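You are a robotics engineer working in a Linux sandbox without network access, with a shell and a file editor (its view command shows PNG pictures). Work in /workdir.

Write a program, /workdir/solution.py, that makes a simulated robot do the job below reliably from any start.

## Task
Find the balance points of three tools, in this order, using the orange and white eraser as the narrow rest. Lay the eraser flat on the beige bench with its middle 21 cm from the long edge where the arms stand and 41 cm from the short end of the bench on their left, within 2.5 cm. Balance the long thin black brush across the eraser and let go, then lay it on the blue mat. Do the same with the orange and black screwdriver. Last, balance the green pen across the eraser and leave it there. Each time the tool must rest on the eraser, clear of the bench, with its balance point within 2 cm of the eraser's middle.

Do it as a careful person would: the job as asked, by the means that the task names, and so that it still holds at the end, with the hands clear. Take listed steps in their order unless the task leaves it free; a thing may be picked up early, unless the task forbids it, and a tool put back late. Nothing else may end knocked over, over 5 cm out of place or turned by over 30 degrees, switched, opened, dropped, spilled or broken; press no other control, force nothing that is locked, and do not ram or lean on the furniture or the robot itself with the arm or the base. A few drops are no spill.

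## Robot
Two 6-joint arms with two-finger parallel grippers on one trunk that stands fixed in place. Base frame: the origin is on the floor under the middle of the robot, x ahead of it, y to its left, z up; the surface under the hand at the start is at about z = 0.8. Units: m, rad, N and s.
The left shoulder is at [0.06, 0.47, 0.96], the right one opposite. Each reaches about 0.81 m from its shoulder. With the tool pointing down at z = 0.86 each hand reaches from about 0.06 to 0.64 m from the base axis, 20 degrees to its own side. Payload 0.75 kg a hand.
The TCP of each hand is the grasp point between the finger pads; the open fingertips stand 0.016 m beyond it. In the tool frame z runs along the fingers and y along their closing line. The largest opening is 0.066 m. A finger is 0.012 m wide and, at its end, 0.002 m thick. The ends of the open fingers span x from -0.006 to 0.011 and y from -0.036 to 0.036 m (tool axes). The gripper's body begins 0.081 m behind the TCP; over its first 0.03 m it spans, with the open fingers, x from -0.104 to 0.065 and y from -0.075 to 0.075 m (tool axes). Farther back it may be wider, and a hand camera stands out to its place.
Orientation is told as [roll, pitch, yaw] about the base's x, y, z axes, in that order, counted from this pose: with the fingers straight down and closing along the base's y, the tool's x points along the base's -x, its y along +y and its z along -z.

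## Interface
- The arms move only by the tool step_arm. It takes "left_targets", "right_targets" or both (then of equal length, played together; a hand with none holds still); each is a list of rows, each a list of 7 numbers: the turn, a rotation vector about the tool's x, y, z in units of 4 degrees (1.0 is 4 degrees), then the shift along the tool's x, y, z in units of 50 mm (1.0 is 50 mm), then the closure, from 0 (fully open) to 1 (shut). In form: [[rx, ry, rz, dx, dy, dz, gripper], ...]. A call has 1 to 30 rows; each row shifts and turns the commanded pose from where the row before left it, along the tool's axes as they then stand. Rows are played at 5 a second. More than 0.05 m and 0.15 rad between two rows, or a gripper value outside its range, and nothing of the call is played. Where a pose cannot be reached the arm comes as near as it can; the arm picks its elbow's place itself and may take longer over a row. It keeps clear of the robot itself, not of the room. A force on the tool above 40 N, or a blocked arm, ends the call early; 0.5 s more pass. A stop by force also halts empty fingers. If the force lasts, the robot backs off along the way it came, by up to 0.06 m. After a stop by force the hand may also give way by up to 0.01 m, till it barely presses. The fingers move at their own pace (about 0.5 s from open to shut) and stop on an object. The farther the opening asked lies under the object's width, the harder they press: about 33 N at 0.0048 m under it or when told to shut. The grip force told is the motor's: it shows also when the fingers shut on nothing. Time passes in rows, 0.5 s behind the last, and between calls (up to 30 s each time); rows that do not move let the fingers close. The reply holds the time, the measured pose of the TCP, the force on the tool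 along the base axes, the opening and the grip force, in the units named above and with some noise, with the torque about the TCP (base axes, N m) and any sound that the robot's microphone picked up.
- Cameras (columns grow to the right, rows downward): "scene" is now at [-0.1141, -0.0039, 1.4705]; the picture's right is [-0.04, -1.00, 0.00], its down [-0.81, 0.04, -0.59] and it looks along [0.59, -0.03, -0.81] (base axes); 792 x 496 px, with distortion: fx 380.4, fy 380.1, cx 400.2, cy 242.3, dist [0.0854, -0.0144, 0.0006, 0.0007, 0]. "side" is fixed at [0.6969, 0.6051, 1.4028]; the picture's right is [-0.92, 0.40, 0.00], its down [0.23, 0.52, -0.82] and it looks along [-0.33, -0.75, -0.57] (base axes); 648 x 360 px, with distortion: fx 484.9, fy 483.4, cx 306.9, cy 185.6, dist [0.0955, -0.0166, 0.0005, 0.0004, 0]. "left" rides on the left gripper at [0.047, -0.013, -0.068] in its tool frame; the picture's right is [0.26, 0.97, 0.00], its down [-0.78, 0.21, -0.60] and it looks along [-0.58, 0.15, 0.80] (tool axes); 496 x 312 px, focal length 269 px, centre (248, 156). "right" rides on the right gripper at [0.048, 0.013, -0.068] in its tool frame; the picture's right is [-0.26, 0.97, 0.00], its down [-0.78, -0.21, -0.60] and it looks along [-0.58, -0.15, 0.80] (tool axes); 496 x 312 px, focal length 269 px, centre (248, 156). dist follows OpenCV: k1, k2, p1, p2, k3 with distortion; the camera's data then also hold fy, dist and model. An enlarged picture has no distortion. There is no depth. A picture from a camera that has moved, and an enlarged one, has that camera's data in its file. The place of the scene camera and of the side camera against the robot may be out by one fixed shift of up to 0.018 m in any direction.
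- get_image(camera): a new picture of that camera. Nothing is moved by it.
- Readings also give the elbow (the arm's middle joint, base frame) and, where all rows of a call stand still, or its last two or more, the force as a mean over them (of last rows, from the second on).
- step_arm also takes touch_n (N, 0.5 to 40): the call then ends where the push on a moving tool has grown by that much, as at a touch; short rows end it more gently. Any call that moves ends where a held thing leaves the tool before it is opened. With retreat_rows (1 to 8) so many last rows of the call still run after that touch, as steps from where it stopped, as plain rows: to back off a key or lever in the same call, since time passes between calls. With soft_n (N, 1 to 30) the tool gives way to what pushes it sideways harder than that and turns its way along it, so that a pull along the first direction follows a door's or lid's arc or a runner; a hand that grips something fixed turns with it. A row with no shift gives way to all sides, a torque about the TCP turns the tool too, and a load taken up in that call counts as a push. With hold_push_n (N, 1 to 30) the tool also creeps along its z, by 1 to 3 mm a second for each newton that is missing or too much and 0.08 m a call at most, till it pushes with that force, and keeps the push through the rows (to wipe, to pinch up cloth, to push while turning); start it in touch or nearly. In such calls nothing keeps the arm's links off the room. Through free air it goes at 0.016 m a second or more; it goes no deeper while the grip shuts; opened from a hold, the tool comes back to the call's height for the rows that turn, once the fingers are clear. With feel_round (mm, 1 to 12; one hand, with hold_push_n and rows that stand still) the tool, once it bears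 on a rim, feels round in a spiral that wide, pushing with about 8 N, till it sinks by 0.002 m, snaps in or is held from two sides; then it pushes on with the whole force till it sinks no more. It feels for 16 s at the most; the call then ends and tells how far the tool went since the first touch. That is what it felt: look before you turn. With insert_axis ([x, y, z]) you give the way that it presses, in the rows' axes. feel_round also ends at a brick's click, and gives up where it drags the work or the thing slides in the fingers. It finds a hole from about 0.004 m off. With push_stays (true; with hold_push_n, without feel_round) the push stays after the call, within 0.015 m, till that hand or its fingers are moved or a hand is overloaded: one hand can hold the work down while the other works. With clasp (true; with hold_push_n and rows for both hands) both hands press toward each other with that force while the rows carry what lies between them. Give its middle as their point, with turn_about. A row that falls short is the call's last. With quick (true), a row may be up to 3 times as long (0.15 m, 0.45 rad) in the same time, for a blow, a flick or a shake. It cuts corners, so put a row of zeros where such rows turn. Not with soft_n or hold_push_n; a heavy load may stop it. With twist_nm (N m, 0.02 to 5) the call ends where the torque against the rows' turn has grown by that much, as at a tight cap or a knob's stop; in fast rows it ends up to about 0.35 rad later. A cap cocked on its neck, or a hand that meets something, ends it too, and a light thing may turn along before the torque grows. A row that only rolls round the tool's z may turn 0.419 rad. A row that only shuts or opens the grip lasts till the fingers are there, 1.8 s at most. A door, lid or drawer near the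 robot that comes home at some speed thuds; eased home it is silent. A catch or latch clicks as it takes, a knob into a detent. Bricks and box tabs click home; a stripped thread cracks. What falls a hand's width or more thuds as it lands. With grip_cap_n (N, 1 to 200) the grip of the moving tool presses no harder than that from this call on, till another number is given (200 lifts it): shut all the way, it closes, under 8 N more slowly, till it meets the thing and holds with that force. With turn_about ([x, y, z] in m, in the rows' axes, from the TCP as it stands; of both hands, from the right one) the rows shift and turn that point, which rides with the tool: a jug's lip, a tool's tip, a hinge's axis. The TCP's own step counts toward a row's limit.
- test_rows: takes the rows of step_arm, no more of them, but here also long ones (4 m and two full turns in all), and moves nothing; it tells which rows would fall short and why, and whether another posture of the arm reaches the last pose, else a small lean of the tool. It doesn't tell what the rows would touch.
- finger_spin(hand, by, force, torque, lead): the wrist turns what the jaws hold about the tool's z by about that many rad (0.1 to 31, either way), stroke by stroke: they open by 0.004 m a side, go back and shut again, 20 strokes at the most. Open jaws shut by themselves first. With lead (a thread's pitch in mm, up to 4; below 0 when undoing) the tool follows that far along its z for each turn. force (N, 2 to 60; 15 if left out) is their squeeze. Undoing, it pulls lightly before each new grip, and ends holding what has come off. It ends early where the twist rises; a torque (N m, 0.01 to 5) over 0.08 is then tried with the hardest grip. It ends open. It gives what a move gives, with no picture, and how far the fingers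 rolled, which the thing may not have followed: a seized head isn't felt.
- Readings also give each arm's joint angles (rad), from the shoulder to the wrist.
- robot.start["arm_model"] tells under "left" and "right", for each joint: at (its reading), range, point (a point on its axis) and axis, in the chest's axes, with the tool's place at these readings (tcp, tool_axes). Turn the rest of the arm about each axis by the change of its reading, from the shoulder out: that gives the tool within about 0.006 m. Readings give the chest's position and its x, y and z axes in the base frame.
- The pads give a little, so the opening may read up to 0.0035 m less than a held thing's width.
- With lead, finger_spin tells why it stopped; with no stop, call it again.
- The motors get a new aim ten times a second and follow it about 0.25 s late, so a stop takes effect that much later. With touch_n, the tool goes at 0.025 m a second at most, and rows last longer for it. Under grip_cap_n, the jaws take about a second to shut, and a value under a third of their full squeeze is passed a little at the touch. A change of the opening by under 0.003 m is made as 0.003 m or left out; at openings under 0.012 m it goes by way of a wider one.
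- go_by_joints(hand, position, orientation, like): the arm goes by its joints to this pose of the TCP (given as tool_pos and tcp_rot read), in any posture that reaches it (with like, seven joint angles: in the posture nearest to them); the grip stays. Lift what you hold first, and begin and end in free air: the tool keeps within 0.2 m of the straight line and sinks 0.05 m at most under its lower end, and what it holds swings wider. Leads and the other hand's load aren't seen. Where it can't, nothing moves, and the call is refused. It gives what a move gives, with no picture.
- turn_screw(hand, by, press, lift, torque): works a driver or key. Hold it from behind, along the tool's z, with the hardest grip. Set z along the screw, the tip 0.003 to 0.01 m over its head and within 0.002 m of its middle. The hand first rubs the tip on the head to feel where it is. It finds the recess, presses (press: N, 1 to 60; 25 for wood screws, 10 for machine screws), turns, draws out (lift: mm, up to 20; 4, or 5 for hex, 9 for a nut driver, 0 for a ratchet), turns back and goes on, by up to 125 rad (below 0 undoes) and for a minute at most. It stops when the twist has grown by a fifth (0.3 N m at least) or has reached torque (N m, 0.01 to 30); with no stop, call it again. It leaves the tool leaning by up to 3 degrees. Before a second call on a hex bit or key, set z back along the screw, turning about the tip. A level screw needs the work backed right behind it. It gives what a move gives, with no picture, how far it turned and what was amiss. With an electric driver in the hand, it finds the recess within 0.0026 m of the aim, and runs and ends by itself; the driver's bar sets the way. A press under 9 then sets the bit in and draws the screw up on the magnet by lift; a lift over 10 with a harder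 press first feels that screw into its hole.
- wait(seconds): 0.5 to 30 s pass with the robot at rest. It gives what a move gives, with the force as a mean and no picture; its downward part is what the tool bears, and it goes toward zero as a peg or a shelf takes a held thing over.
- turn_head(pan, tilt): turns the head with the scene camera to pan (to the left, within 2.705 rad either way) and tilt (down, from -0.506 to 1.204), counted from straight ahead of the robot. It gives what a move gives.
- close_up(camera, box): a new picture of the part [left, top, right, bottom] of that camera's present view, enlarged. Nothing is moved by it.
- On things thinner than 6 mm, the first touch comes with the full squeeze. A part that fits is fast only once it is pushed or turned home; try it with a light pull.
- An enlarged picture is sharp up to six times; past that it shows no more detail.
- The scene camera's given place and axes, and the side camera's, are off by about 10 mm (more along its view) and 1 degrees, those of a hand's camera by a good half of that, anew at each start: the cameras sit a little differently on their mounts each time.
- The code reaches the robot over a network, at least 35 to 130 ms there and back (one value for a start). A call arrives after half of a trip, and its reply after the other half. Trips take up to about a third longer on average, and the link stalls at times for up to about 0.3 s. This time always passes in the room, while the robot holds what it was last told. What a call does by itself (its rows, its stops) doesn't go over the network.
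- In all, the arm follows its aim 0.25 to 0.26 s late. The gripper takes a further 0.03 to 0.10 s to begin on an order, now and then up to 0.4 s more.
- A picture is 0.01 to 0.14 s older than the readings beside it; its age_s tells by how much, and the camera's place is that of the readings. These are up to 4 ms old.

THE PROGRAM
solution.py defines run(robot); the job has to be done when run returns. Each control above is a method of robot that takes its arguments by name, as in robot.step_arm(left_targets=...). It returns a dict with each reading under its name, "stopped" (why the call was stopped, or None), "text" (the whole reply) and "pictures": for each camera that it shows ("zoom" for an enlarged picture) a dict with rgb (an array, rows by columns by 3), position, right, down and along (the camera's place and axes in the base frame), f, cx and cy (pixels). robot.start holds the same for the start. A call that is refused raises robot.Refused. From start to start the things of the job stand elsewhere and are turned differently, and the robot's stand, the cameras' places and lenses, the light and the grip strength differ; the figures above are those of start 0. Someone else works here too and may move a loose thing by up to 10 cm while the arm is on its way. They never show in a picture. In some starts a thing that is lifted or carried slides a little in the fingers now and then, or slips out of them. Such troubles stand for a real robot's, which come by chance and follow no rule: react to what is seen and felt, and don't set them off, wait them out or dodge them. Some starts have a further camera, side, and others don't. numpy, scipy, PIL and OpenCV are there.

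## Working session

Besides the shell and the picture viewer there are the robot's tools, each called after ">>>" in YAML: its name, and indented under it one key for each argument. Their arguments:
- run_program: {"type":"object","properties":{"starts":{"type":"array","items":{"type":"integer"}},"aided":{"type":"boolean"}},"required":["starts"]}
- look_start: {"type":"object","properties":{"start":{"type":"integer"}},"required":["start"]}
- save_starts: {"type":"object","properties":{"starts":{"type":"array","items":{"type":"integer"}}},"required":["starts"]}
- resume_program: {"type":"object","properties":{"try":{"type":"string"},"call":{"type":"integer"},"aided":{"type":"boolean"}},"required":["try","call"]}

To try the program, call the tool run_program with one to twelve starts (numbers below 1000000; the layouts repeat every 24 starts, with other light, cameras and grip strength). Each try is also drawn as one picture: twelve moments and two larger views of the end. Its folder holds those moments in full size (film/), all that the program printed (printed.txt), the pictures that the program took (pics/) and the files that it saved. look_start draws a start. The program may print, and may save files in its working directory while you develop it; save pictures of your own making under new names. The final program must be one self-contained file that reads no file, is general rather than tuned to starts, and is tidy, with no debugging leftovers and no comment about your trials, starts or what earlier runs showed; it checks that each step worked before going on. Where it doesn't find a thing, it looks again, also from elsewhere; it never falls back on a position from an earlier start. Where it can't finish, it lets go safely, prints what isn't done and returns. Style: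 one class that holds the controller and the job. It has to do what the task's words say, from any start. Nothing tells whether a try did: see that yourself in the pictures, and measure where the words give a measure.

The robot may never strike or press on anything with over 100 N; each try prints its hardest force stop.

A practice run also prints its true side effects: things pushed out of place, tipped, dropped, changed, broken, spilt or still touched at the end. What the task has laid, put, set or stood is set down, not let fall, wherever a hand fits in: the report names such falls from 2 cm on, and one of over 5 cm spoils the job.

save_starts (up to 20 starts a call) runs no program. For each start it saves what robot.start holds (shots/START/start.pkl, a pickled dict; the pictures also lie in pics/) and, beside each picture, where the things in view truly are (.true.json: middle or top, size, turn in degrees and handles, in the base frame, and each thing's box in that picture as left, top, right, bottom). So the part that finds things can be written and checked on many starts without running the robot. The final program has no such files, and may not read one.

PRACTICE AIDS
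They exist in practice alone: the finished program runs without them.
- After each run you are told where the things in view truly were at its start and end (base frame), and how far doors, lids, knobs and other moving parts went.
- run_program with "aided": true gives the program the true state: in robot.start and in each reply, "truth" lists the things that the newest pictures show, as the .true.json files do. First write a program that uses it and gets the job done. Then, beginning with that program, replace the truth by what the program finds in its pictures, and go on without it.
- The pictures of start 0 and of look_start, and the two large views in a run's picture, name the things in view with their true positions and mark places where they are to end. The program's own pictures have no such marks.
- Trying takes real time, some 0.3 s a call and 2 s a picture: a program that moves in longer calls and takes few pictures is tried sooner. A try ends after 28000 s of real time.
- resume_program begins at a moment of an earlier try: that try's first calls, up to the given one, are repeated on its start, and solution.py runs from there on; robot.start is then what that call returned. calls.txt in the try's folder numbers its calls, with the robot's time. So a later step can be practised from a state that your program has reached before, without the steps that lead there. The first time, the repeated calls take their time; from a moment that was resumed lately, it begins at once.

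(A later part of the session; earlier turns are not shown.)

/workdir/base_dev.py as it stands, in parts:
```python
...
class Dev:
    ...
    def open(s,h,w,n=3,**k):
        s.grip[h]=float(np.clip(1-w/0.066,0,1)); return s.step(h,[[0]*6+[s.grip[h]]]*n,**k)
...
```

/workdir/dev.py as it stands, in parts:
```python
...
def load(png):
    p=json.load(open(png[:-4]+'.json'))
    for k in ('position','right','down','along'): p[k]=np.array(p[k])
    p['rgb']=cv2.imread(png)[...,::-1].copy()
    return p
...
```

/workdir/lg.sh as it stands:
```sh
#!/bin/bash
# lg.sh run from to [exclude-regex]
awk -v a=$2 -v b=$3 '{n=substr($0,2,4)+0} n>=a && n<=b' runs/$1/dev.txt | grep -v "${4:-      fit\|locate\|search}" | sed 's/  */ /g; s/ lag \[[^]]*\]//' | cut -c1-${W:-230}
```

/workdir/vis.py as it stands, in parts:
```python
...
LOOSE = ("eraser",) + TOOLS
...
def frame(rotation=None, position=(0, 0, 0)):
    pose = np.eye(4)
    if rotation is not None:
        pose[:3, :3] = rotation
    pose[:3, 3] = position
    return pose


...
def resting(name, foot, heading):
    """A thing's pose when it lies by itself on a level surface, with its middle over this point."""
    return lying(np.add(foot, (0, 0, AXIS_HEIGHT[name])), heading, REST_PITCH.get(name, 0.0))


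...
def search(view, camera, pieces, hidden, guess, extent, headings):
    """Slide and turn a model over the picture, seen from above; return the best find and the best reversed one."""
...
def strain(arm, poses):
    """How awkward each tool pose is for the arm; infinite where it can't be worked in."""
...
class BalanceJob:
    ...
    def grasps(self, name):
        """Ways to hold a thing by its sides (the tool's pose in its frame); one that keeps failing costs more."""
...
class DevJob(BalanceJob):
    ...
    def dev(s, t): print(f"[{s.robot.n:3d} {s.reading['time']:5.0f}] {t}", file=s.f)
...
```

>>> run_program:
  starts: [42,37,36,38,39,40,41,43,44,45,46,47]
  aided: true

```text
start 42: the program ran to its end; ended at 328 s after 286 calls; force stops 0; side effects: none; picture: runs/019_start42/film.png
truly, at the start (base frame, m): eraser middle [0.276, -0.03, 0.806], turned 180.0 degrees; test bench top [0.61, -0.45, 0.8], turned 180.0 degrees; flux brush middle [0.295, 0.202, 0.804], turned 180.0 degrees; rework mat top [0.64, 0.138, 0.802], turned -1.0 degrees; cross screwdriver middle [0.408, 0.374, 0.815], turned 180.0 degrees; pen middle [0.431, -0.103, 0.805], turned 180.0 degrees; rework mat middle [0.64, 0.138, 0.801], turned -1.0 degrees
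truly, at the end (base frame, m): eraser middle [0.421, 0.0, 0.806], turned -179.0 degrees; test bench top [0.61, -0.45, 0.8], turned 180.0 degrees; flux brush middle [0.57, 0.097, 0.807], turned 135.0 degrees; rework mat top [0.641, 0.137, 0.802], turned -1.0 degrees; cross screwdriver middle [0.597, 0.148, 0.818], turned 135.0 degrees; pen middle [0.42, 0.0, 0.817], turned -90.0 degrees; near tester start button middle [0.502, -0.782, 0.931], slid to -0.0 (shut 0.0, open 0.004); near tester power switch middle [0.566, -0.773, 0.936], turned to 90.0 degrees (shut 0.0, open 90.0)
truly, parts that move: near tester power switch turns from 0 (shut) to 90 (open) degrees: 90 at the start, 90 to 90 on the way, 90 at the end; spray bottle trigger turns from 0 (shut) to 20 (open) degrees: -0 at the start, -0 to -0 on the way, -0 at the end; near tester start button slides from 0 (shut) to 4 (open) mm: -0 at the start, -0 to -0 on the way, -0 at the end
The brush balances -2 mm from its middle toward its tip.
BAL brush True under 12.1 pitch 0.1 eraser at [-2.   0.3] true [-1.  1.] tilt 0 [0.812, 0.821]
The screwdriver balances -17 mm from its middle toward its tip.
BAL screwdriver True under 8.1 pitch -0.1 eraser at [-16.9  -0.2] true [-17.    0.3] tilt 3 [0.806, 0.849]
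The pen balances -0 mm from its middle toward its tip.
BAL pen True under 12.4 pitch -0.3 eraser at [-0.3 -0.5] true [0. 1.] tilt 0 [0.812, 0.822]
Done: the brush and the screwdriver lie on the mat, and the pen is balanced.

start 37: the program ran to its end; ended at 330 s after 290 calls; force stops 0; side effects: none; picture: runs/019_start37/film.png
truly, at the start (base frame, m): eraser middle [0.24, -0.125, 0.806], turned -180.0 degrees; test bench top [0.61, -0.55, 0.8], turned -180.0 degrees; flux brush middle [0.424, 0.027, 0.804], turned -180.0 degrees; rework mat top [0.728, -0.118, 0.802], turned -88.0 degrees; cross screwdriver middle [0.482, 0.269, 0.815], turned -180.0 degrees; pen middle [0.385, -0.349, 0.805], turned -180.0 degrees; small board tray middle [0.612, -0.475, 0.832], turned 180.0 degrees; rework mat middle [0.728, -0.118, 0.801], turned -88.0 degrees
truly, at the end (base frame, m): eraser middle [0.42, -0.096, 0.806], turned 180.0 degrees; test bench top [0.61, -0.55, 0.8], turned -180.0 degrees; flux brush middle [0.713, -0.196, 0.807], turned -148.0 degrees; rework mat top [0.729, -0.117, 0.802], turned -88.0 degrees; cross screwdriver middle [0.729, -0.117, 0.818], turned 32.0 degrees; pen middle [0.418, -0.096, 0.817], turned -90.0 degrees; small board tray middle [0.612, -0.475, 0.832], turned 180.0 degrees; near tester start button middle [0.502, -0.882, 0.931], slid to -0.0 (shut 0.0, open 0.004)
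truly, parts that move: near tester start button slides from 0 (shut) to 4 (open) mm: -0 at the start, -0 to -0 on the way, -0 at the end; tray clamp air switch turns from 0 (shut) to 90 (open) degrees: 0 at the start, 0 to 0 on the way, 0 at the end; main switch turns from 0 (shut) to 90 (open) degrees: 90 at the start, 90 to 90 on the way, 90 at the end; spray bottle trigger turns from 0 (shut) to 20 (open) degrees: -0 at the start, -0 to -0 on the way, -0 at the end
Setback: the eraser isn't where it was.
The brush balances -1 mm from its middle toward its tip.
BAL brush True under 11.8 pitch 0.4 eraser at [-1.2 -2. ] true [-1. -2.] tilt 0 [0.812, 0.821]
The screwdriver balances -16 mm from its middle toward its tip.
BAL screwdriver True under 7.5 pitch 0.2 eraser at [-16.5  -2.4] true [-16.  -2.] tilt 4 [0.805, 0.85]
The pen balances -0 mm from its middle toward its tip.
BAL pen True under 12.4 pitch 0.0 eraser at [-0.2  0.6] true [0. 2.] tilt 0 [0.812, 0.822]
Done: the brush and the screwdriver lie on the mat, and the pen is balanced.

start 36: the program ran to its end; ended at 313 s after 274 calls; force stops 0; side effects: none; picture: runs/019_start36/film.png
truly, at the start (base frame, m): eraser middle [0.253, -0.007, 0.806], turned 180.0 degrees; test bench top [0.61, -0.6, 0.8], turned 180.0 degrees; flux brush middle [0.44, 0.018, 0.804], turned 180.0 degrees; rework mat top [0.667, -0.214, 0.802], turned 22.0 degrees; cross screwdriver middle [0.396, 0.218, 0.815], turned 180.0 degrees; pen middle [0.368, -0.267, 0.805], turned 180.0 degrees
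truly, at the end (base frame, m): eraser middle [0.42, -0.15, 0.806], turned -180.0 degrees; test bench top [0.61, -0.6, 0.8], turned 180.0 degrees; flux brush middle [0.622, -0.182, 0.807], turned -158.0 degrees; rework mat top [0.668, -0.217, 0.802], turned 23.0 degrees; cross screwdriver middle [0.676, -0.233, 0.818], turned 22.0 degrees; pen middle [0.416, -0.148, 0.817], turned -89.0 degrees; small board tray middle [0.612, -0.525, 0.832], turned 180.0 degrees
truly, parts that move: tray clamp air switch turns from 0 (shut) to 90 (open) degrees: 0 at the start, 0 to 0 on the way, 0 at the end; main switch turns from 0 (shut) to 90 (open) degrees: 90 at the start, 90 to 90 on the way, 90 at the end
The brush balances -1 mm from its middle toward its tip.
BAL brush True under 11.6 pitch 0.4 eraser at [-0.7  1.4] true [0. 2.] tilt 0 [0.812, 0.821]
The screwdriver balances -14 mm from its middle toward its tip.
BAL screwdriver True under 6.4 pitch 1.4 eraser at [-14.  -1.] true [-14.   -1.2] tilt 5 [0.803, 0.852]
The pen balances +1 mm from its middle toward its tip.
BAL pen True under 12.7 pitch -0.2 eraser at [1.4 2.1] true [2.1 4. ] tilt 0 [0.812, 0.822]
Done: the brush and the screwdriver lie on the mat, and the pen is balanced.

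start 38: the program ran to its end; ended at 339 s after 298 calls; force stops 0; side effects: none; picture: runs/019_start38/film.png
truly, at the start (base frame, m): eraser middle [0.278, -0.183, 0.806], turned 180.0 degrees; test bench top [0.61, -0.55, 0.8], turned 180.0 degrees; flux brush middle [0.317, 0.017, 0.804], turned 180.0 degrees; rework mat top [0.715, -0.138, 0.802], turned -7.0 degrees; cross screwdriver middle [0.442, 0.112, 0.815], turned 180.0 degrees; pen middle [0.265, -0.233, 0.805], turned 180.0 degrees
truly, at the end (base frame, m): eraser middle [0.419, -0.099, 0.806], turned 180.0 degrees; test bench top [0.61, -0.55, 0.8], turned 180.0 degrees; flux brush middle [0.654, -0.16, 0.807], turned -143.0 degrees; rework mat top [0.715, -0.138, 0.802], turned -7.0 degrees; cross screwdriver middle [0.739, -0.181, 0.818], turned 22.0 degrees; pen middle [0.417, -0.097, 0.817], turned -90.0 degrees; small board tray middle [0.612, -0.475, 0.832], turned 180.0 degrees; near tester start button middle [0.502, -0.882, 0.931], slid to -0.0 (shut 0.0, open 0.004)
truly, parts that move: near tester start button slides from 0 (shut) to 4 (open) mm: -0 at the start, -0 to -0 on the way, -0 at the end; tray clamp air switch turns from 0 (shut) to 90 (open) degrees: 0 at the start, 0 to 0 on the way, 0 at the end; main switch turns from 0 (shut) to 90 (open) degrees: 90 at the start, 90 to 90 on the way, 90 at the end
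Setback: the eraser isn't where it was.
The brush balances -2 mm from its middle toward its tip.
BAL brush True under 11.6 pitch -0.2 eraser at [-2.1  1.1] true [-2.  1.] tilt 0 [0.812, 0.821]
The screwdriver balances -17 mm from its middle toward its tip.
BAL screwdriver True under 8.3 pitch -0.4 eraser at [-17.1   1.4] true [-17.   1.] tilt 3 [0.806, 0.849]
The pen balances +2 mm from its middle toward its tip.
BAL pen True under 12.5 pitch -0.2 eraser at [1.9 0.6] true [2. 2.] tilt 0 [0.812, 0.822]
Done: the brush and the screwdriver lie on the mat, and the pen is balanced.

start 39: the program ran to its end; ended at 324 s after 284 calls; force stops 0; side effects: none; picture: runs/019_start39/film.png
truly, at the start (base frame, m): eraser middle [0.333, -0.172, 0.806], turned 180.0 degrees; test bench top [0.61, -0.55, 0.8], turned 180.0 degrees; flux brush middle [0.303, 0.012, 0.804], turned 180.0 degrees; rework mat top [0.7, -0.141, 0.802], turned 114.0 degrees; cross screwdriver middle [0.297, 0.198, 0.815], turned 180.0 degrees; pen middle [0.384, -0.249, 0.805], turned 180.0 degrees; small board tray middle [0.612, -0.475, 0.832], turned 180.0 degrees; rework mat middle [0.7, -0.141, 0.801], turned 114.0 degrees
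truly, at the end (base frame, m): eraser middle [0.422, -0.1, 0.806], turned -180.0 degrees; test bench top [0.61, -0.55, 0.8], turned 180.0 degrees; flux brush middle [0.714, -0.19, 0.807], turned -156.0 degrees; rework mat top [0.7, -0.141, 0.802], turned 114.0 degrees; cross screwdriver middle [0.676, -0.086, 0.818], turned 54.0 degrees; pen middle [0.419, -0.098, 0.817], turned -89.0 degrees; small board tray middle [0.612, -0.475, 0.832], turned 180.0 degrees; near tester start button middle [0.502, -0.882, 0.931], slid to -0.0 (shut 0.0, open 0.004)
truly, parts that move: near tester start button slides from 0 (shut) to 4 (open) mm: -0 at the start, -0 to -0 on the way, -0 at the end; tray clamp air switch turns from 0 (shut) to 90 (open) degrees: 0 at the start, 0 to 0 on the way, 0 at the end; main switch turns from 0 (shut) to 90 (open) degrees: 90 at the start, 90 to 90 on the way, 90 at the end
The brush balances -1 mm from its middle toward its tip.
BAL brush True under 11.8 pitch 0.1 eraser at [-0.9 -0.5] true [0. 0.] tilt 0 [0.812, 0.821]
Setback: the screwdriver isn't where it was.
The screwdriver balances -16 mm from its middle toward its tip.
BAL screwdriver True under 7.0 pitch 0.4 eraser at [-15.5  -2.6] true [-15.  -2.] tilt 4 [0.805, 0.851]
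The pen balances +2 mm from its middle toward its tip.
BAL pen True under 12.0 pitch -0.1 eraser at [2.  0.5] true [2.1 3. ] tilt 0 [0.812, 0.822]
Done: the brush and the screwdriver lie on the mat, and the pen is balanced.

start 40: the program ran to its end; ended at 343 s after 283 calls; force stops 0; side effects: none; picture: runs/019_start40/film.png
truly, at the start (base frame, m): eraser middle [0.261, 0.011, 0.806], turned -180.0 degrees; test bench top [0.61, -0.55, 0.8], turned -180.0 degrees; flux brush middle [0.517, 0.035, 0.804], turned -180.0 degrees; rework mat top [0.681, -0.149, 0.802], turned -65.0 degrees; cross screwdriver middle [0.335, 0.148, 0.815], turned -180.0 degrees; pen middle [0.452, -0.217, 0.805], turned -180.0 degrees; rework mat middle [0.681, -0.149, 0.801], turned -65.0 degrees; small board tray middle [0.612, -0.475, 0.832], turned 180.0 degrees
truly, at the end (base frame, m): eraser middle [0.42, -0.098, 0.806], turned -180.0 degrees; test bench top [0.61, -0.55, 0.8], turned -180.0 degrees; flux brush middle [0.701, -0.194, 0.807], turned 25.0 degrees; rework mat top [0.681, -0.148, 0.802], turned -65.0 degrees; cross screwdriver middle [0.657, -0.093, 0.818], turned 55.0 degrees; pen middle [0.418, -0.097, 0.817], turned -89.0 degrees; near tester start button middle [0.502, -0.882, 0.931], slid to -0.0 (shut 0.0, open 0.004); small board tray middle [0.612, -0.475, 0.832], turned 180.0 degrees
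truly, parts that move: near tester start button slides from 0 (shut) to 4 (open) mm: -0 at the start, -0 to -0 on the way, -0 at the end; tray clamp air switch turns from 0 (shut) to 90 (open) degrees: 0 at the start, 0 to 0 on the way, 0 at the end; main switch turns from 0 (shut) to 90 (open) degrees: 90 at the start, 90 to 90 on the way, 90 at the end
The brush balances -4 mm from its middle toward its tip.
BAL brush True under 12.0 pitch 0.0 eraser at [-3.5 -1.6] true [-3. -1.] tilt 0 [0.812, 0.821]
The screwdriver balances -17 mm from its middle toward its tip.
BAL screwdriver True under 8.0 pitch -0.1 eraser at [-16.9  -1.4] true [-17.   -1.7] tilt 4 [0.806, 0.849]
The pen balances +1 mm from its middle toward its tip.
BAL pen True under 11.7 pitch -0.2 eraser at [1.2 0.5] true [1. 2.] tilt 0 [0.812, 0.822]
Done: the brush and the screwdriver lie on the mat, and the pen is balanced.

start 41: the program ran to its end; ended at 342 s after 270 calls; force stops 0; side effects: none; picture: runs/019_start41/film.png
truly, at the start (base frame, m): eraser middle [0.325, -0.071, 0.806], turned 180.0 degrees; test bench top [0.61, -0.5, 0.8], turned 180.0 degrees; flux brush middle [0.306, 0.064, 0.804], turned 180.0 degrees; rework mat top [0.662, -0.12, 0.802], turned -166.0 degrees; cross screwdriver middle [0.393, 0.165, 0.815], turned 180.0 degrees; pen middle [0.364, -0.218, 0.805], turned 180.0 degrees; rework mat middle [0.662, -0.12, 0.801], turned -166.0 degrees; small board tray middle [0.612, -0.425, 0.832], turned 180.0 degrees
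truly, at the end (base frame, m): eraser middle [0.42, -0.048, 0.806], turned -180.0 degrees; test bench top [0.61, -0.5, 0.8], turned 180.0 degrees; flux brush middle [0.63, -0.118, 0.807], turned 29.0 degrees; rework mat top [0.662, -0.12, 0.802], turned -166.0 degrees; cross screwdriver middle [0.672, -0.159, 0.818], turned 29.0 degrees; pen middle [0.419, -0.048, 0.817], turned -91.0 degrees; near tester start button middle [0.502, -0.832, 0.931], slid to -0.0 (shut 0.0, open 0.004); near tester reset button middle [0.502, -0.878, 0.931], slid to -0.0 (shut 0.0, open 0.004); near tester power switch middle [0.566, -0.823, 0.936], turned to 90.0 degrees (shut 0.0, open 90.0); small board tray middle [0.612, -0.425, 0.832], turned 180.0 degrees
truly, parts that move: near tester start button slides from 0 (shut) to 4 (open) mm: -0 at the start, -0 to -0 on the way, -0 at the end; near tester power switch turns from 0 (shut) to 90 (open) degrees: 90 at the start, 90 to 90 on the way, 90 at the end; tray clamp air switch turns from 0 (shut) to 90 (open) degrees: 0 at the start, 0 to 0 on the way, 0 at the end; main switch turns from 0 (shut) to 90 (open) degrees: 90 at the start, 90 to 90 on the way, 90 at the end; near tester reset button slides from 0 (shut) to 4 (open) mm: -0 at the start, -0 to -0 on the way, -0 at the end
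The brush balances -2 mm from its middle toward its tip.
BAL brush True under 12.1 pitch 0.2 eraser at [-1.8  0.5] true [-1.  1.] tilt 0 [0.812, 0.821]
The screwdriver balances -17 mm from its middle toward its tip.
BAL screwdriver True under 7.6 pitch 0.3 eraser at [-16.6  -3. ] true [-16.  -2.] tilt 4 [0.806, 0.85]
The pen balances -0 mm from its middle toward its tip.
BAL pen True under 12.3 pitch -0.4 eraser at [-0.3  0.5] true [-0.  1.] tilt 0 [0.812, 0.822]
Done: the brush and the screwdriver lie on the mat, and the pen is balanced.

start 43: the program ran to its end; ended at 355 s after 307 calls; force stops 0; side effects: none; picture: runs/019_start43/film.png
truly, at the start (base frame, m): eraser middle [0.33, 0.148, 0.806], turned 180.0 degrees; test bench top [0.61, -0.35, 0.8], turned 180.0 degrees; flux brush middle [0.325, 0.239, 0.804], turned 180.0 degrees; rework mat top [0.66, 0.136, 0.802], turned 106.0 degrees; cross screwdriver middle [0.414, 0.339, 0.815], turned 180.0 degrees; pen middle [0.411, -0.115, 0.805], turned 180.0 degrees; rework mat middle [0.66, 0.136, 0.801], turned 106.0 degrees; sponge middle [0.78, 0.43, 0.816]
truly, at the end (base frame, m): eraser middle [0.42, 0.1, 0.806], turned 180.0 degrees; test bench top [0.61, -0.35, 0.8], turned 180.0 degrees; flux brush middle [0.639, 0.106, 0.807], turned 150.0 degrees; rework mat top [0.661, 0.135, 0.802], turned 106.0 degrees; cross screwdriver middle [0.653, 0.164, 0.818], turned -29.0 degrees; pen middle [0.419, 0.099, 0.817], turned -90.0 degrees; near tester start button middle [0.502, -0.682, 0.931], slid to -0.0 (shut 0.0, open 0.004); near tester reset button middle [0.502, -0.728, 0.931], slid to -0.0 (shut 0.0, open 0.004); near tester power switch middle [0.566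, -0.673, 0.936], turned to 90.0 degrees (shut 0.0, open 90.0)
truly, parts that move: near tester start button slides from 0 (shut) to 4 (open) mm: -0 at the start, -0 to -0 on the way, -0 at the end; near tester reset button slides from 0 (shut) to 4 (open) mm: -0 at the start, -0 to -0 on the way, -0 at the end; near tester power switch turns from 0 (shut) to 90 (open) degrees: 90 at the start, 90 to 90 on the way, 90 at the end; tray clamp air switch turns from 0 (shut) to 90 (open) degrees: 0 at the start, 0 to 0 on the way, 0 at the end; spray bottle trigger turns from 0 (shut) to 20 (open) degrees: -0 at the start, -0 to -0 on the way, -0 at the end
The brush balances -1 mm from its middle toward its tip.
BAL brush True under 11.4 pitch 0.5 eraser at [-0.9  2.8] true [-1.  2.] tilt 0 [0.812, 0.821]
The screwdriver balances -16 mm from its middle toward its tip.
BAL screwdriver True under 8.0 pitch -0.0 eraser at [-16.4  -1.9] true [-16.  -2.] tilt 4 [0.806, 0.849]
The pen balances -1 mm from its middle toward its tip.
BAL pen True under 12.4 pitch -0.2 eraser at [-1.1 -0.3] true [-1.  1.] tilt 0 [0.812, 0.822]
Done: the brush and the screwdriver lie on the mat, and the pen is balanced.

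start 44: the program ran to its end; ended at 521 s after 435 calls; force stops 0; side effects: none; picture: runs/019_start44/film.png
truly, at the start (base frame, m): eraser middle [0.362, 0.217, 0.806], turned -180.0 degrees; test bench top [0.61, -0.45, 0.8], turned -180.0 degrees; flux brush middle [0.386, 0.271, 0.804], turned -180.0 degrees; rework mat top [0.685, 0.137, 0.802], turned 176.0 degrees; cross screwdriver middle [0.424, 0.338, 0.815], turned -180.0 degrees; pen middle [0.452, -0.093, 0.805], turned -180.0 degrees; small board tray middle [0.612, -0.375, 0.832], turned 180.0 degrees; rework mat middle [0.685, 0.137, 0.801], turned 176.0 degrees
truly, at the end (base frame, m): eraser middle [0.426, -0.002, 0.806], turned -180.0 degrees; test bench top [0.61, -0.45, 0.8], turned -180.0 degrees; flux brush middle [0.644, 0.109, 0.807], turned 147.0 degrees; rework mat top [0.686, 0.137, 0.802], turned 176.0 degrees; cross screwdriver middle [0.679, 0.159, 0.818], turned -34.0 degrees; pen middle [0.422, -0.003, 0.817], turned -89.0 degrees; near tester power switch middle [0.566, -0.773, 0.936], turned to 90.0 degrees (shut 0.0, open 90.0)
truly, parts that move: near tester power switch turns from 0 (shut) to 90 (open) degrees: 90 at the start, 90 to 90 on the way, 90 at the end; spray bottle trigger turns from 0 (shut) to 20 (open) degrees: -0 at the start, -0 to -0 on the way, -0 at the end
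Setback: the right arm stopped: stopped in row 4 (right hand): the held thing left the tool; the commanded pose is now the measured one.
Setback: the pen isn't in the fingers.
Setback: the fingers don't get down beside the brush.
The brush balances -2 mm from its middle toward its tip.
BAL brush True under 12.0 pitch 0.3 eraser at [-1.8  1. ] true [-1.  1.] tilt 0 [0.812, 0.821]
The screwdriver balances -17 mm from its middle toward its tip.
BAL screwdriver True under 8.1 pitch -0.3 eraser at [-16.7   1.1] true [-16.   0.] tilt 4 [0.806, 0.849]
Setback: the right arm stopped: stopped in row 3 (right hand): the held thing left the tool; the commanded pose is now the measured one.
Setback: the pen isn't in the fingers.
The pen balances -1 mm from its middle toward its tip.
BAL pen True under 12.5 pitch 0.2 eraser at [-0.6  2. ] true [-0.9  4. ] tilt 0 [0.812, 0.822]
Done: the brush and the screwdriver lie on the mat, and the pen is balanced.

start 45: the program ran to its end; ended at 370 s after 302 calls; force stops 0; side effects: none; picture: runs/019_start45/film.png
truly, at the start (base frame, m): eraser middle [0.379, -0.25, 0.806], turned 180.0 degrees; test bench top [0.61, -0.55, 0.8], turned 180.0 degrees; flux brush middle [0.342, -0.033, 0.804], turned 180.0 degrees; rework mat top [0.721, -0.15, 0.802], turned 3.0 degrees; cross screwdriver middle [0.519, 0.16, 0.815], turned 180.0 degrees; pen middle [0.332, -0.29, 0.805], turned 180.0 degrees; rework mat middle [0.721, -0.15, 0.801], turned 3.0 degrees; small board tray middle [0.612, -0.475, 0.832], turned 180.0 degrees
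truly, at the end (base frame, m): eraser middle [0.418, -0.097, 0.806], turned -179.0 degrees; test bench top [0.61, -0.55, 0.8], turned 180.0 degrees; flux brush middle [0.681, -0.131, 0.807], turned -147.0 degrees; rework mat top [0.721, -0.15, 0.802], turned 3.0 degrees; cross screwdriver middle [0.714, -0.202, 0.818], turned 17.0 degrees; pen middle [0.415, -0.096, 0.817], turned -89.0 degrees; small board tray middle [0.612, -0.475, 0.832], turned 180.0 degrees; near tester start button middle [0.502, -0.882, 0.931], slid to -0.0 (shut 0.0, open 0.004)
truly, parts that move: tray clamp air switch turns from 0 (shut) to 90 (open) degrees: 0 at the start, 0 to 0 on the way, 0 at the end; spray bottle trigger turns from 0 (shut) to 20 (open) degrees: -0 at the start, -0 to -0 on the way, -0 at the end; main switch turns from 0 (shut) to 90 (open) degrees: 90 at the start, 90 to 90 on the way, 90 at the end; near tester start button slides from 0 (shut) to 4 (open) mm: -0 at the start, -0 to -0 on the way, -0 at the end
The brush balances -2 mm from its middle toward its tip.
BAL brush True under 11.8 pitch -0.0 eraser at [-1.8 -2.9] true [-1.1 -3. ] tilt 0 [0.812, 0.821]
The screwdriver balances -17 mm from its middle toward its tip.
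BAL screwdriver True under 8.0 pitch -0.1 eraser at [-16.7  -0.5] true [-16.   -0.7] tilt 4 [0.806, 0.85]
Setback: the right arm stopped: stopped in row 5 (right hand): the held thing left the tool; the commanded pose is now the measured one.
Setback: the screwdriver isn't in the fingers.
The pen balances +1 mm from its middle toward its tip.
BAL pen True under 12.6 pitch 0.1 eraser at [0.8 1.6] true [1.1 3. ] tilt 0 [0.812, 0.822]
Done: the brush and the screwdriver lie on the mat, and the pen is balanced.

start 46: the program ran to its end; ended at 336 s after 281 calls; force stops 0; side effects: none; picture: runs/019_start46/film.png
truly, at the start (base frame, m): eraser middle [0.311, 0.275, 0.806], turned 180.0 degrees; test bench top [0.61, -0.35, 0.8], turned 180.0 degrees; flux brush middle [0.483, 0.272, 0.804], turned 180.0 degrees; rework mat top [0.631, 0.076, 0.802], turned 87.0 degrees; cross screwdriver middle [0.321, 0.342, 0.815], turned 180.0 degrees; pen middle [0.434, -0.058, 0.805], turned 180.0 degrees; rework mat middle [0.631, 0.076, 0.801], turned 87.0 degrees; small board tray middle [0.612, -0.275, 0.832], turned 180.0 degrees
truly, at the end (base frame, m): eraser middle [0.419, 0.098, 0.806], turned 179.0 degrees; test bench top [0.61, -0.35, 0.8], turned 180.0 degrees; flux brush middle [0.602, 0.055, 0.807], turned 132.0 degrees; rework mat top [0.632, 0.075, 0.802], turned 87.0 degrees; cross screwdriver middle [0.634, 0.105, 0.818], turned -48.0 degrees; pen middle [0.418, 0.1, 0.817], turned -91.0 degrees; near tester start button middle [0.502, -0.682, 0.931], slid to -0.0 (shut 0.0, open 0.004); near tester reset button middle [0.502, -0.728, 0.931], slid to -0.0 (shut 0.0, open 0.004); near tester power switch middle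 [0.566, -0.673, 0.936], turned to 90.0 degrees (shut 0.0, open 90.0)
truly, parts that move: near tester start button slides from 0 (shut) to 4 (open) mm: -0 at the start, -0 to -0 on the way, -0 at the end; near tester reset button slides from 0 (shut) to 4 (open) mm: -0 at the start, -0 to -0 on the way, -0 at the end; near tester power switch turns from 0 (shut) to 90 (open) degrees: 90 at the start, 90 to 90 on the way, 90 at the end; tray clamp air switch turns from 0 (shut) to 90 (open) degrees: 0 at the start, 0 to 0 on the way, 0 at the end; spray bottle trigger turns from 0 (shut) to 20 (open) degrees: -0 at the start, -0 to -0 on the way, -0 at the end
The brush balances -1 mm from its middle toward its tip.
BAL brush True under 12.0 pitch 0.3 eraser at [-1.1  1.3] true [-1.  2.] tilt 0 [0.812, 0.821]
The screwdriver balances -17 mm from its middle toward its tip.
BAL screwdriver True under 8.2 pitch -0.0 eraser at [-16.9  -0.5] true [-17.  -1.] tilt 3 [0.806, 0.849]
The pen balances +1 mm from its middle toward its tip.
BAL pen True under 12.9 pitch 0.5 eraser at [0.6 0.3] true [2. 1.] tilt 0 [0.812, 0.822]
Done: the brush and the screwdriver lie on the mat, and the pen is balanced.

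start 47: the program ran to its end; ended at 319 s after 283 calls; force stops 0; side effects: none; picture: runs/019_start47/film.png
truly, at the start (base frame, m): eraser middle [0.313, -0.228, 0.806], turned 180.0 degrees; test bench top [0.61, -0.65, 0.8], turned 180.0 degrees; flux brush middle [0.547, -0.029, 0.804], turned 180.0 degrees; rework mat top [0.751, -0.198, 0.802], turned -25.0 degrees; cross screwdriver middle [0.53, 0.039, 0.815], turned 180.0 degrees; pen middle [0.425, -0.302, 0.805], turned 180.0 degrees; small board tray middle [0.612, -0.575, 0.832], turned 180.0 degrees
truly, at the end (base frame, m): eraser middle [0.417, -0.199, 0.806], turned -180.0 degrees; test bench top [0.61, -0.65, 0.8], turned 180.0 degrees; flux brush middle [0.686, -0.202, 0.807], turned -160.0 degrees; rework mat top [0.752, -0.202, 0.802], turned -25.0 degrees; cross screwdriver middle [0.774, -0.223, 0.818], turned 19.0 degrees; pen middle [0.416, -0.199, 0.817], turned -90.0 degrees; small board tray middle [0.612, -0.575, 0.832], turned 180.0 degrees
truly, parts that move: tray clamp air switch turns from 0 (shut) to 90 (open) degrees: 0 at the start, 0 to 0 on the way, 0 at the end; spray bottle trigger turns from 0 (shut) to 20 (open) degrees: -0 at the start, -0 to -0 on the way, -0 at the end; main switch turns from 0 (shut) to 90 (open) degrees: 90 at the start, 90 to 90 on the way, 90 at the end
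The brush balances -2 mm from its middle toward its tip.
BAL brush True under 11.8 pitch 0.1 eraser at [-2.   1.9] true [-2.  2.] tilt 0 [0.812, 0.821]
Setback: the screwdriver or its place is out of reach.
Setback: the screwdriver or its place is out of reach.
The screwdriver balances -16 mm from its middle toward its tip.
BAL screwdriver True under 7.3 pitch 0.8 eraser at [-16.3  -0.9] true [-15.   -1.7] tilt 4 [0.805, 0.85]
The pen balances +0 mm from its middle toward its tip.
BAL pen True under 12.3 pitch -0.5 eraser at [ 0.2 -0.5] true [0. 1.] tilt 0 [0.812, 0.822]
Done: the brush and the screwdriver lie on the mat, and the pen is balanced.
```

```bash
cd /workdir && grep "plan screwdriver\|look scene screwdriver\|SURVEY\|look .* screwdriver" runs/019_start47/dev.txt | sed 's/  */ /g' | cut -c1-220 | head -22; echo; grep -n "SURVEY\|plan " runs/019_start44/dev.txt | sed 's/  */ /g' | cut -c1-200 | head -14; cat t6.py
```

```text
[ 0 0] SURVEY
[ 11 11] look scene screwdriver [524.6 37.5 812.5] h-179.8 p-3.5 ERR [-5.4 -1.5 -2.5] h0.2 tilt 0 [0.8, 0.831]
[120 135] plan screwdriver->eraser none
[120 135] plan screwdriver->bench none
[120 135] SURVEY
[124 140] look scene screwdriver [533.6 31.1 812.9] h179.0 p-3.7 ERR [ 3.6 -7.9 -2.1] h-1.0 tilt 0 [0.8, 0.831]
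[127 140] plan screwdriver->eraser none
[127 140] plan screwdriver->bench none
[127 140] SURVEY
[129 140] look scene screwdriver [533.4 31.2 812.8] h179.1 p-3.7 ERR [ 3.4 -7.8 -2.2] h-0.9 tilt 0 [0.8, 0.831]
[132 140] plan screwdriver->eraser none
[132 140] plan screwdriver->bench cost 15.4 left at [-41.2 0. 8.3] way -1.0 tilt 40 open 60 clear 149 goal [335.4 -64.9 812.6] h89 q [[0.62, 0.75, 0.88, -1.23], [1.09, -0.84, 0.52, 1.21]] (0.0s)
[134 147] look left screwdriver [531.4 32.9 812.7] h179.3 p-3.7 ERR [ 1.4 -6.1 -2.3] h-0.7 tilt 0 [0.8, 0.831]
[137 152] look left screwdriver [531.6 32.6 812.7] h179.3 p-3.7 ERR [ 1.6 -6.4 -2.3] h-0.7 tilt 0 [0.8, 0.831]
[141 155] look left screwdriver [531.5 32.7 812.7] h179.3 p-3.7 ERR [ 1.5 -6.3 -2.3] h-0.7 tilt 0 [0.8, 0.831]
[147 163] look left screwdriver [528.6 33.7 825.4] h178.5 p-4.8 ERR [ 0.6 -6.3 -2.6] h-0.5 tilt 0 [0.812, 0.843] inhand [ 37.4 0.3 -24. ] [ 0.5 -36.1]
[148 163] look scene screwdriver [529.4 34. 826.7] h178.8 p-4.3 ERR [ 1.4 -6. -1.3] h-0.2 tilt 0 [0.812, 0.843] inhand [ 37.3 0.3 -24. ] [ 0.5 -36.3]
[151 170] look left screwdriver [331.8 -63.9 827.7] h89.7 p-3.3 ERR [-1.2 -5.9 -1.3] h-0.3 tilt 2 [0.81, 0.848] inhand [ 37.3 0.3 -23.8] [ 0.6 -35.8]
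[152 170] look scene screwdriver [331.8 -62.9 828.1] h89.0 p-2.6 ERR [-1.2 -4.9 -0.9] h-1.0 tilt 2 [0.81, 0.848] inhand [ 37.3 0.3 -24. ] [ 0.7 -36. ]
[167 187] look left screwdriver [336.4 -62.8 812.6] h90.1 p-3.5 ERR [ 0.4 -3.8 -2.4] h-0.9 tilt 0 [0.8, 0.831]
[168 187] look scene screwdriver [336.4 -63.4 812.6] h90.1 p-3.5 ERR [ 0.4 -4.4 -2.4] h-0.9 tilt 0 [0.8, 0.831]
[168 187] plan screwdriver->eraser cost 3.5 right at [-43. 0. 7.] way 1.0 tilt 0 open 60 clear 67 goal [ 416.5 -186.8 824.9] h90 q [[1.36, -0.04, 1.06, -0.61], [1.54, -0.0, 0.96, -0.98]] (0.0s)

3:[ 0 0] SURVEY
45:[ 15 11] plan pen->bench cost 0.5 right at [21. 0. 11.] way -1.0 tilt 0 open 38 clear 225 goal [ 453. -161.5 805. ] h180 q [[1.04, -0.0, 1.15, 0.8], [1.28, 0.0, 1.04, 0.69]] (0.1s)
75:[ 34 44] SURVEY
118:[ 41 49] plan pen->bench cost 0.6 right at [-1. 0. 12.1] way -1.0 tilt 10 open 38 clear 218 goal [ 478.7 -127.4 805. ] h-150 q [[1.05, -0.15, 1.03, 0.91], [1.14, -0.04, 0.93, 0.19]] (0.1s)
184:[ 77 92] plan eraser->bench cost 2.8 left at [16.5 0. 11.6] way -1.0 tilt 18 open 50 clear 10 goal [413.8 3.5 806.1] h-180 q [[1.97, 0.45, 0.55, -1.22], [0.91, 0.31, 1.06, -1.18]] (0.0s)
265:[117 139] plan brush->eraser cost 2.6 left at [25. 0. 12.7] way -1.0 tilt 10 open 42 clear 29 goal [420.6 0.2 816.6] h90 q [[1.99, 0.18, 0.6, -0.8], [0.87, -0.13, 1.12, 0.76]] (0.0s)
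296:[130 155] SURVEY
335:[140 163] plan brush->eraser cost 2.6 left at [25. 0. 12.7] way -1.0 tilt 10 open 42 clear 29 goal [420.1 0.3 816.6] h90 q [[1.99, 0.18, 0.59, -0.8], [0.87, -0.13, 1.12, 0.76]] (0.1s)
448:[181 212] plan brush->mat cost 4.9 left at [29.1 0. 13.4] way -1.0 tilt 31 open 42 clear 10 goal [636.5 113.9 807.2] h147 q [[1.22, -0.59, 0.75, 1.18], [0.89, -0.03, 0.64, 0.06]] (0.1s)
525:[213 249] plan screwdriver->eraser cost 7.5 left at [-45.5 0. 8.7] way -1.0 tilt 18 open 60 clear 149 goal [419.8 16.8 824.9] h90 q [[1.88, 0.35, 0.43, -0.67], [0.7, -0.22, 1.09, 0.76]] (0.0s)
526:[213 249] plan screwdriver->bench cost 1.6 left at [-49. 0. 7.] way -1.0 tilt 0 open 60 clear 129 goal [302.5 82.8 812.8] h90 q [[1.62, 0.04, 0.84, -0.34], [1.25, -0.03, 1.02, 0.53]] (0.0s)
619:[248 291] plan screwdriver->eraser cost 0.9 right at [-69. 0. 8.1] way 1.0 tilt 10 open 60 clear 40 goal [419.9 17. 824.9] h90 q [[1.04, 0.06, 1.06, -0.51], [1.01, 0.14, 1.07, -0.82]] (0.0s)
747:[284 335] plan screwdriver->mat cost 11.7 left at [-41.2 0. 8.3] way -1.0 tilt 40 open 60 clear 11 goal [661.8 202.9 815.4] h162 q [[1.11, -0.81, 0.69, 1.32], [0.76, 0.18, 0.45, -0.24]] (0.0s)
748:[284 335] plan screwdriver->bench cost 6.3 right at [-69. 0. 8.1] way 1.0 tilt 10 open 60 clear 33 goal [ 328.5 -127.1 813. ] h-60 q [[0.99, 0.13, 1.09, -0.81], [1.31, -0.11, 1.11, 2.18]] (0.0s)
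# offline planning check on the saved layouts
from vis import *
import json,glob,sys
os.chdir('/workdir/pics')
class P(DevJob):
    def dev(s,t): print('  ',t)
for st in map(int,sys.argv[1:]):
    start=pickle.load(open(f'../shots/{st}/start.pkl','rb')); T=[]
    for f in glob.glob(f'../shots/{st}/pics/*.true.json'): T+=json.load(open(f))['things']
    J=P(SimpleNamespace(start=dict(start,truth=T),Refused=None)); T=J.robot.truth
    if any(n not in T for n in THINGS): print(st,'missing',[n for n in THINGS if n not in T]); continue
    for n in THINGS: J.assume(n,lying(T[n]['centre'],np.radians(T[n]['yaw'])),LYING_ERROR)
    yL=T['bench']['centre'][1]; J.clutter=box(np.arange(.48,.8,.01),yL-.785+np.arange(-.15,.131,.01),np.linspace(.8,.87,8))
    print(st,'yL',yL,'mat',T['mat']['centre'],T['mat']['yaw'])
    def pick(n,p): return True
    def lay(n,p):
        J.assume(n,p.goal,LYING_ERROR)
        if p.support=='mat': print('      inset',J.mat_inset(apply(p.goal,spine(n))).min().round(3),J.mat_inset(p.goal[:3,3]).round(3))
    J.pick=pick; J.approach=lambda *a:True; J.hover=lambda *a:0; J.lay=lay; J.look=lambda c,*n:list(n); J.robot.wait=lambda **k:start; J.take_reading=lambda r:0; J.robot.truth={}
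    for i in range(12):
        s=J.next_step()
        if not s: break
        try: s[0](*s[1:])
        except RuntimeError as e: print(e); break
```

```bash
cd /workdir && ls shots; W=200 ./lg.sh 019_start44 122 131 "  fit\|locate\|search"
```

```text
0
1
10
11
2
3
4
5
6
7
8
9
[122 146] look left brush [378.4 273.6 804.7] h-179.7 p0.1 ERR [-7.6 2.6 0.7] h0.3 tilt 0 [0.8, 0.809]
[123 148] move left by [ -2.6 -0.1 -43.5] err [2.3 0.6 1.3] [ 0.1 -0.3 0.1] tips 18.4 F[1.7, -2.0, 6.0] w42.8
[124 148] look left brush [378.8 273.6 804.7] h-179.7 p0.1 ERR [-7.2 2.6 0.7] h0.3 tilt 0 [0.8, 0.809]
[125 150] move left by [ -1.4 -0.4 -13.5] err [0.4 2. 0.4] [-0.1 -0.4 -0.2] tips 4.7 F[1.1, -0.6, 6.4] w42.8
[126 151] move left by [-0.4 -2. -0.4] err [ 2.8 -1.8 0.6] [-0.2 -0. -0.3] tips 4.9 F[-9.2, 8.4, 2.9] w42.8
[127 152] move left by [-2.8 1.8 -0.6] err [ 3.8 -3.8 3.4] [ 0.4 -0.4 0.1] tips 7.6 F[10.5, -9.4, -7.1] w42.8
[128 153] move left by [-3.8 3.8 -3.4] err [-0.1 1.2 0.5] [ 0.2 -0.2 -0.2] tips 4.8 F[10.9, -10.4, -6.1] w42.8
[129 154] move left by [ 0.1 -1.2 -2.5] err [ 5.5 -3.4 6.3] [ 0.8 -1. -0.4] tips 8.3 F[-9.5, 8.3, 1.7] w42.8
[130 155] pre-grip left w42.8 g0.0 tips 9.7 F[-4.9, 3.3, -5.3] brush [378.8 273.6 804.7] h-179.7 p0.1 ERR [-7.2 2.6 0.7] h0.3 tilt 0 [0.8, 0.809]
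[130 155] SURVEY
[131 157] move left by [ 0. 0. 40.] err [ 2.3 -0.1 4. ] [ 0.1 -0.6 -0.3] tips 53.5 F[0.2, 0.5, -11.0] w42.8
```

>>> save_starts:
  starts: [12,13,14,15,16,17,18,19,20,21,22,23]

```text
shots/12: start.pkl, pics/000_scene.true.json, pics/000_right.true.json, pics/000_left.true.json, pics/000_side.true.json
shots/13: start.pkl, pics/000_scene.true.json, pics/000_right.true.json, pics/000_left.true.json, pics/000_side.true.json
shots/14: start.pkl, pics/000_scene.true.json, pics/000_right.true.json, pics/000_left.true.json, pics/000_side.true.json
shots/15: start.pkl, pics/000_scene.true.json, pics/000_right.true.json, pics/000_left.true.json, pics/000_side.true.json
shots/16: start.pkl, pics/000_scene.true.json, pics/000_right.true.json, pics/000_left.true.json, pics/000_side.true.json
shots/17: start.pkl, pics/000_scene.true.json, pics/000_right.true.json, pics/000_left.true.json, pics/000_side.true.json
shots/18: start.pkl, pics/000_scene.true.json, pics/000_right.true.json, pics/000_left.true.json, pics/000_side.true.json
shots/19: start.pkl, pics/000_scene.true.json, pics/000_right.true.json, pics/000_left.true.json, pics/000_side.true.json
shots/20: start.pkl, pics/000_scene.true.json, pics/000_right.true.json, pics/000_left.true.json, pics/000_side.true.json
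shots/21: start.pkl, pics/000_scene.true.json, pics/000_right.true.json, pics/000_left.true.json, pics/000_side.true.json
shots/22: start.pkl, pics/000_scene.true.json, pics/000_right.true.json, pics/000_left.true.json, pics/000_side.true.json
shots/23: start.pkl, pics/000_scene.true.json, pics/000_right.true.json, pics/000_left.true.json, pics/000_side.true.json
```

```bash
cd /workdir && cat > t12.py <<'EOF'
from vis import *
import json,glob,sys
os.chdir('/workdir/pics'); rng=np.random.default_rng(0); tot={n:[] for n in LOOSE}; L={}
for st in range(24):
    start=pickle.load(open(f'../shots/{st}/start.pkl','rb')); T=[]
    for f in glob.glob(f'../shots/{st}/pics/*.true.json'): T+=json.load(open(f))['things']
    J=DevJob(SimpleNamespace(start=dict(start,truth=T),Refused=None)); T=J.robot.truth; o=f'{st:2d} '; L[st]=T
    for n in LOOSE:
        if n not in T: o+=f'{n} ? '; continue
        G=list(J.grasps(n)); p=resting(n,(*T[n]['centre'][:2],.8),np.radians(T[n]['yaw']))
        a=rng.uniform(0,2*np.pi,200); r=rng.uniform(.05,.1,200); r[0]=0
        P=np.array([frame(None,(ri*np.cos(ai),ri*np.sin(ai),0))@p for ai,ri in zip(a,r)])
        c=np.min([strain(J.arms[g.hand],P@g.pose)+g.cost for g in G],axis=0); f=np.mean(~np.isfinite(c)); tot[n].append(f)
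        o+=f"{n[:3]} {p[0,3]:.2f},{p[1,3]:+.2f} c{c[0]:5.1f} {f:4.2f} | "
    print(o)
print({n:np.mean(v).round(3) for n,v in tot.items()}, J.arms['left'])
pickle.dump(L,open('../layouts.pkl','wb'))
EOF
python t12.py; grep -h "look .* ERR" runs/01[0-9]_*/dev.txt >/dev/null; python - <<'EOF'
import glob,re
for f in sorted(glob.glob('/workdir/runs/0*/dev.txt')):
    for l in open(f):
        m=re.search(r'look (left|right) MISSED (\w+) \[(.*?)\].*?ERR \[(.*?)\]',l)
        if m and '(old)' not in l and 'inhand' not in l:
            e=[float(x) for x in m[4].split()]; p=[float(x) for x in m[3].split()]
            if abs(e[0])+abs(e[1])>30: print(f[14:26],l[:12],m[2],p[:2],'moved by',[-e[0],-e[1]]); break
EOF
```

```text
 0 era 0.28,-0.06 c  0.2 0.00 | bru 0.40,-0.02 c  0.9 0.00 | scr 0.32,+0.20 c  0.1 0.00 | pen 0.44,-0.23 c  0.1 0.00 | 
 1 era 0.35,-0.08 c  0.1 0.00 | bru 0.36,+0.01 c  0.7 0.00 | scr 0.40,+0.25 c  0.1 0.00 | pen 0.28,-0.38 c  0.1 0.00 | 
 2 era 0.39,+0.00 c  1.3 0.00 | bru 0.45,+0.04 c  1.3 0.00 | scr 0.33,+0.13 c  0.1 0.00 | pen 0.43,-0.22 c  0.1 0.00 | 
 3 era 0.37,-0.06 c  0.1 0.00 | bru 0.31,+0.01 c  0.2 0.00 | scr 0.44,+0.09 c  1.1 0.00 | pen 0.40,-0.32 c  0.1 0.00 | 
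 4 era 0.40,-0.04 c  0.5 0.00 | bru 0.46,+0.06 c  0.7 0.00 | scr 0.44,+0.14 c  0.3 0.00 | pen 0.30,-0.31 c  0.1 0.00 | 
 5 era 0.28,-0.07 c  0.2 0.00 | bru 0.30,+0.03 c  0.2 0.00 | scr 0.41,+0.26 c  0.1 0.00 | pen 0.36,-0.19 c  0.1 0.00 | 
 6 era 0.26,-0.03 c  0.2 0.00 | bru 0.37,+0.05 c  0.1 0.00 | scr 0.33,+0.20 c  0.1 0.00 | pen 0.43,-0.35 c  0.1 0.00 | 
 7 era 0.25,+0.01 c  0.3 0.00 | bru 0.28,-0.04 c  0.2 0.00 | scr 0.52,+0.19 c  1.0 0.00 | pen 0.30,-0.34 c  0.1 0.00 | 
 8 era 0.23,-0.07 c  0.2 0.00 | bru 0.52,+0.05 c  3.3 0.07 | scr 0.38,+0.13 c  0.1 0.00 | pen 0.29,-0.29 c  0.1 0.00 | 
 9 era 0.27,-0.10 c  0.2 0.00 | bru 0.45,-0.01 c  2.7 0.00 | scr 0.38,+0.12 c  0.1 0.00 | pen 0.46,-0.42 c  0.1 0.00 | 
10 era 0.37,+0.10 c  0.1 0.00 | bru 0.33,+0.27 c  0.1 0.00 | scr 0.46,+0.35 c  0.1 0.00 | pen 0.30,-0.22 c  0.1 0.00 | 
11 era 0.32,-0.14 c  0.1 0.00 | bru 0.28,+0.16 c  0.1 0.00 | scr 0.38,+0.09 c  0.1 0.00 | pen 0.39,-0.18 c  0.1 0.00 | 
12 era 0.25,-0.01 c  0.2 0.00 | bru 0.44,+0.02 c  1.8 0.00 | scr 0.40,+0.22 c  0.1 0.00 | pen 0.37,-0.27 c  0.1 0.00 | 
13 era 0.24,-0.12 c  0.2 0.00 | bru 0.42,+0.03 c  1.1 0.00 | scr 0.48,+0.27 c  0.1 0.00 | pen 0.39,-0.35 c  0.1 0.00 | 
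14 era 0.28,-0.18 c  0.1 0.00 | bru 0.32,+0.02 c  0.2 0.00 | scr 0.44,+0.11 c  0.4 0.00 | pen 0.27,-0.23 c  0.1 0.00 | 
15 era 0.33,-0.17 c  0.1 0.00 | bru 0.30,+0.01 c  0.2 0.00 | scr 0.30,+0.20 c  0.1 0.00 | pen 0.38,-0.25 c  0.1 0.00 | 
16 era 0.26,+0.01 c  0.2 0.00 | bru 0.52,+0.04 c  3.8 0.11 | scr 0.34,+0.15 c  0.1 0.00 | pen 0.45,-0.22 c  0.1 0.00 | 
17 era 0.33,-0.07 c  0.2 0.00 | bru 0.31,+0.06 c  0.2 0.00 | scr 0.39,+0.17 c  0.1 0.00 | pen 0.36,-0.22 c  0.1 0.00 | 
18 era 0.28,-0.03 c  0.2 0.00 | bru 0.29,+0.20 c  0.1 0.00 | scr 0.41,+0.37 c  0.1 0.00 | pen 0.43,-0.10 c  0.1 0.00 | 
19 era 0.33,+0.15 c  0.1 0.00 | bru 0.33,+0.24 c  0.1 0.00 | scr 0.41,+0.34 c  0.1 0.00 | pen 0.41,-0.12 c  0.1 0.00 | 
20 era 0.36,+0.22 c  0.1 0.00 | bru 0.39,+0.27 c  0.1 0.00 | scr 0.42,+0.34 c  0.1 0.00 | pen 0.45,-0.09 c  0.4 0.00 | 
21 era 0.38,-0.25 c  0.1 0.00 | bru 0.34,-0.03 c  0.2 0.00 | scr 0.52,+0.16 c  1.1 0.00 | pen 0.33,-0.29 c  0.1 0.00 | 
22 era 0.31,+0.28 c  0.1 0.00 | bru 0.48,+0.27 c  0.1 0.00 | scr 0.32,+0.34 c  0.1 0.00 | pen 0.43,-0.06 c  0.6 0.00 | 
23 era 0.31,-0.23 c  0.1 0.00 | bru 0.55,-0.03 c  6.0 0.15 | scr 0.53,+0.04 c  8.9 0.34 | pen 0.42,-0.30 c  0.1 0.00 | 
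{'eraser': np.float64(0.0), 'brush': np.float64(0.014), 'screwdriver': np.float64(0.014), 'pen': np.float64(0.0)} namespace(shoulder=array([0.1, 0.5, 1. ]), upper=np.float64(0.30581541818554536), fore=np.float64(0.299983832897708), last=np.float64(0.19982594926585487))
007_start0/d [288   308]  screwdriver [313.3, 71.3] moved by [-0.3, -89.3]
008_start1/d [ 23    26]  eraser [358.3, -83.5] moved by [-38.3, 57.5]
010_start1/d [142   154]  screwdriver [405.7, 246.5] moved by [-85.7, -24.5]
010_start6/d [ 22    25]  eraser [260.9, -29.8] moved by [11.1, 47.8]
011_start32/ [ 58    74]  brush [528.2, 50.7] moved by [-41.2, -45.7]
011_start34/ [ 55    61]  brush [322.1, 264.5] moved by [39.9, 46.5]
012_start48/ [ 82    90]  brush [410.8, -24.4] moved by [15.2, -46.6]
013_start74/ [237   294]  screwdriver [329.4, 132.4] moved by [43.6, 53.6]
019_start37/ [ 20    22]  eraser [239.1, -112.6] moved by [25.9, -101.4]
019_start38/ [ 22    26]  eraser [278.4, -178.9] moved by [86.6, 29.9]
019_start39/ [127   146]  screwdriver [298.2, 203.5] moved by [22.8, 76.5]
```

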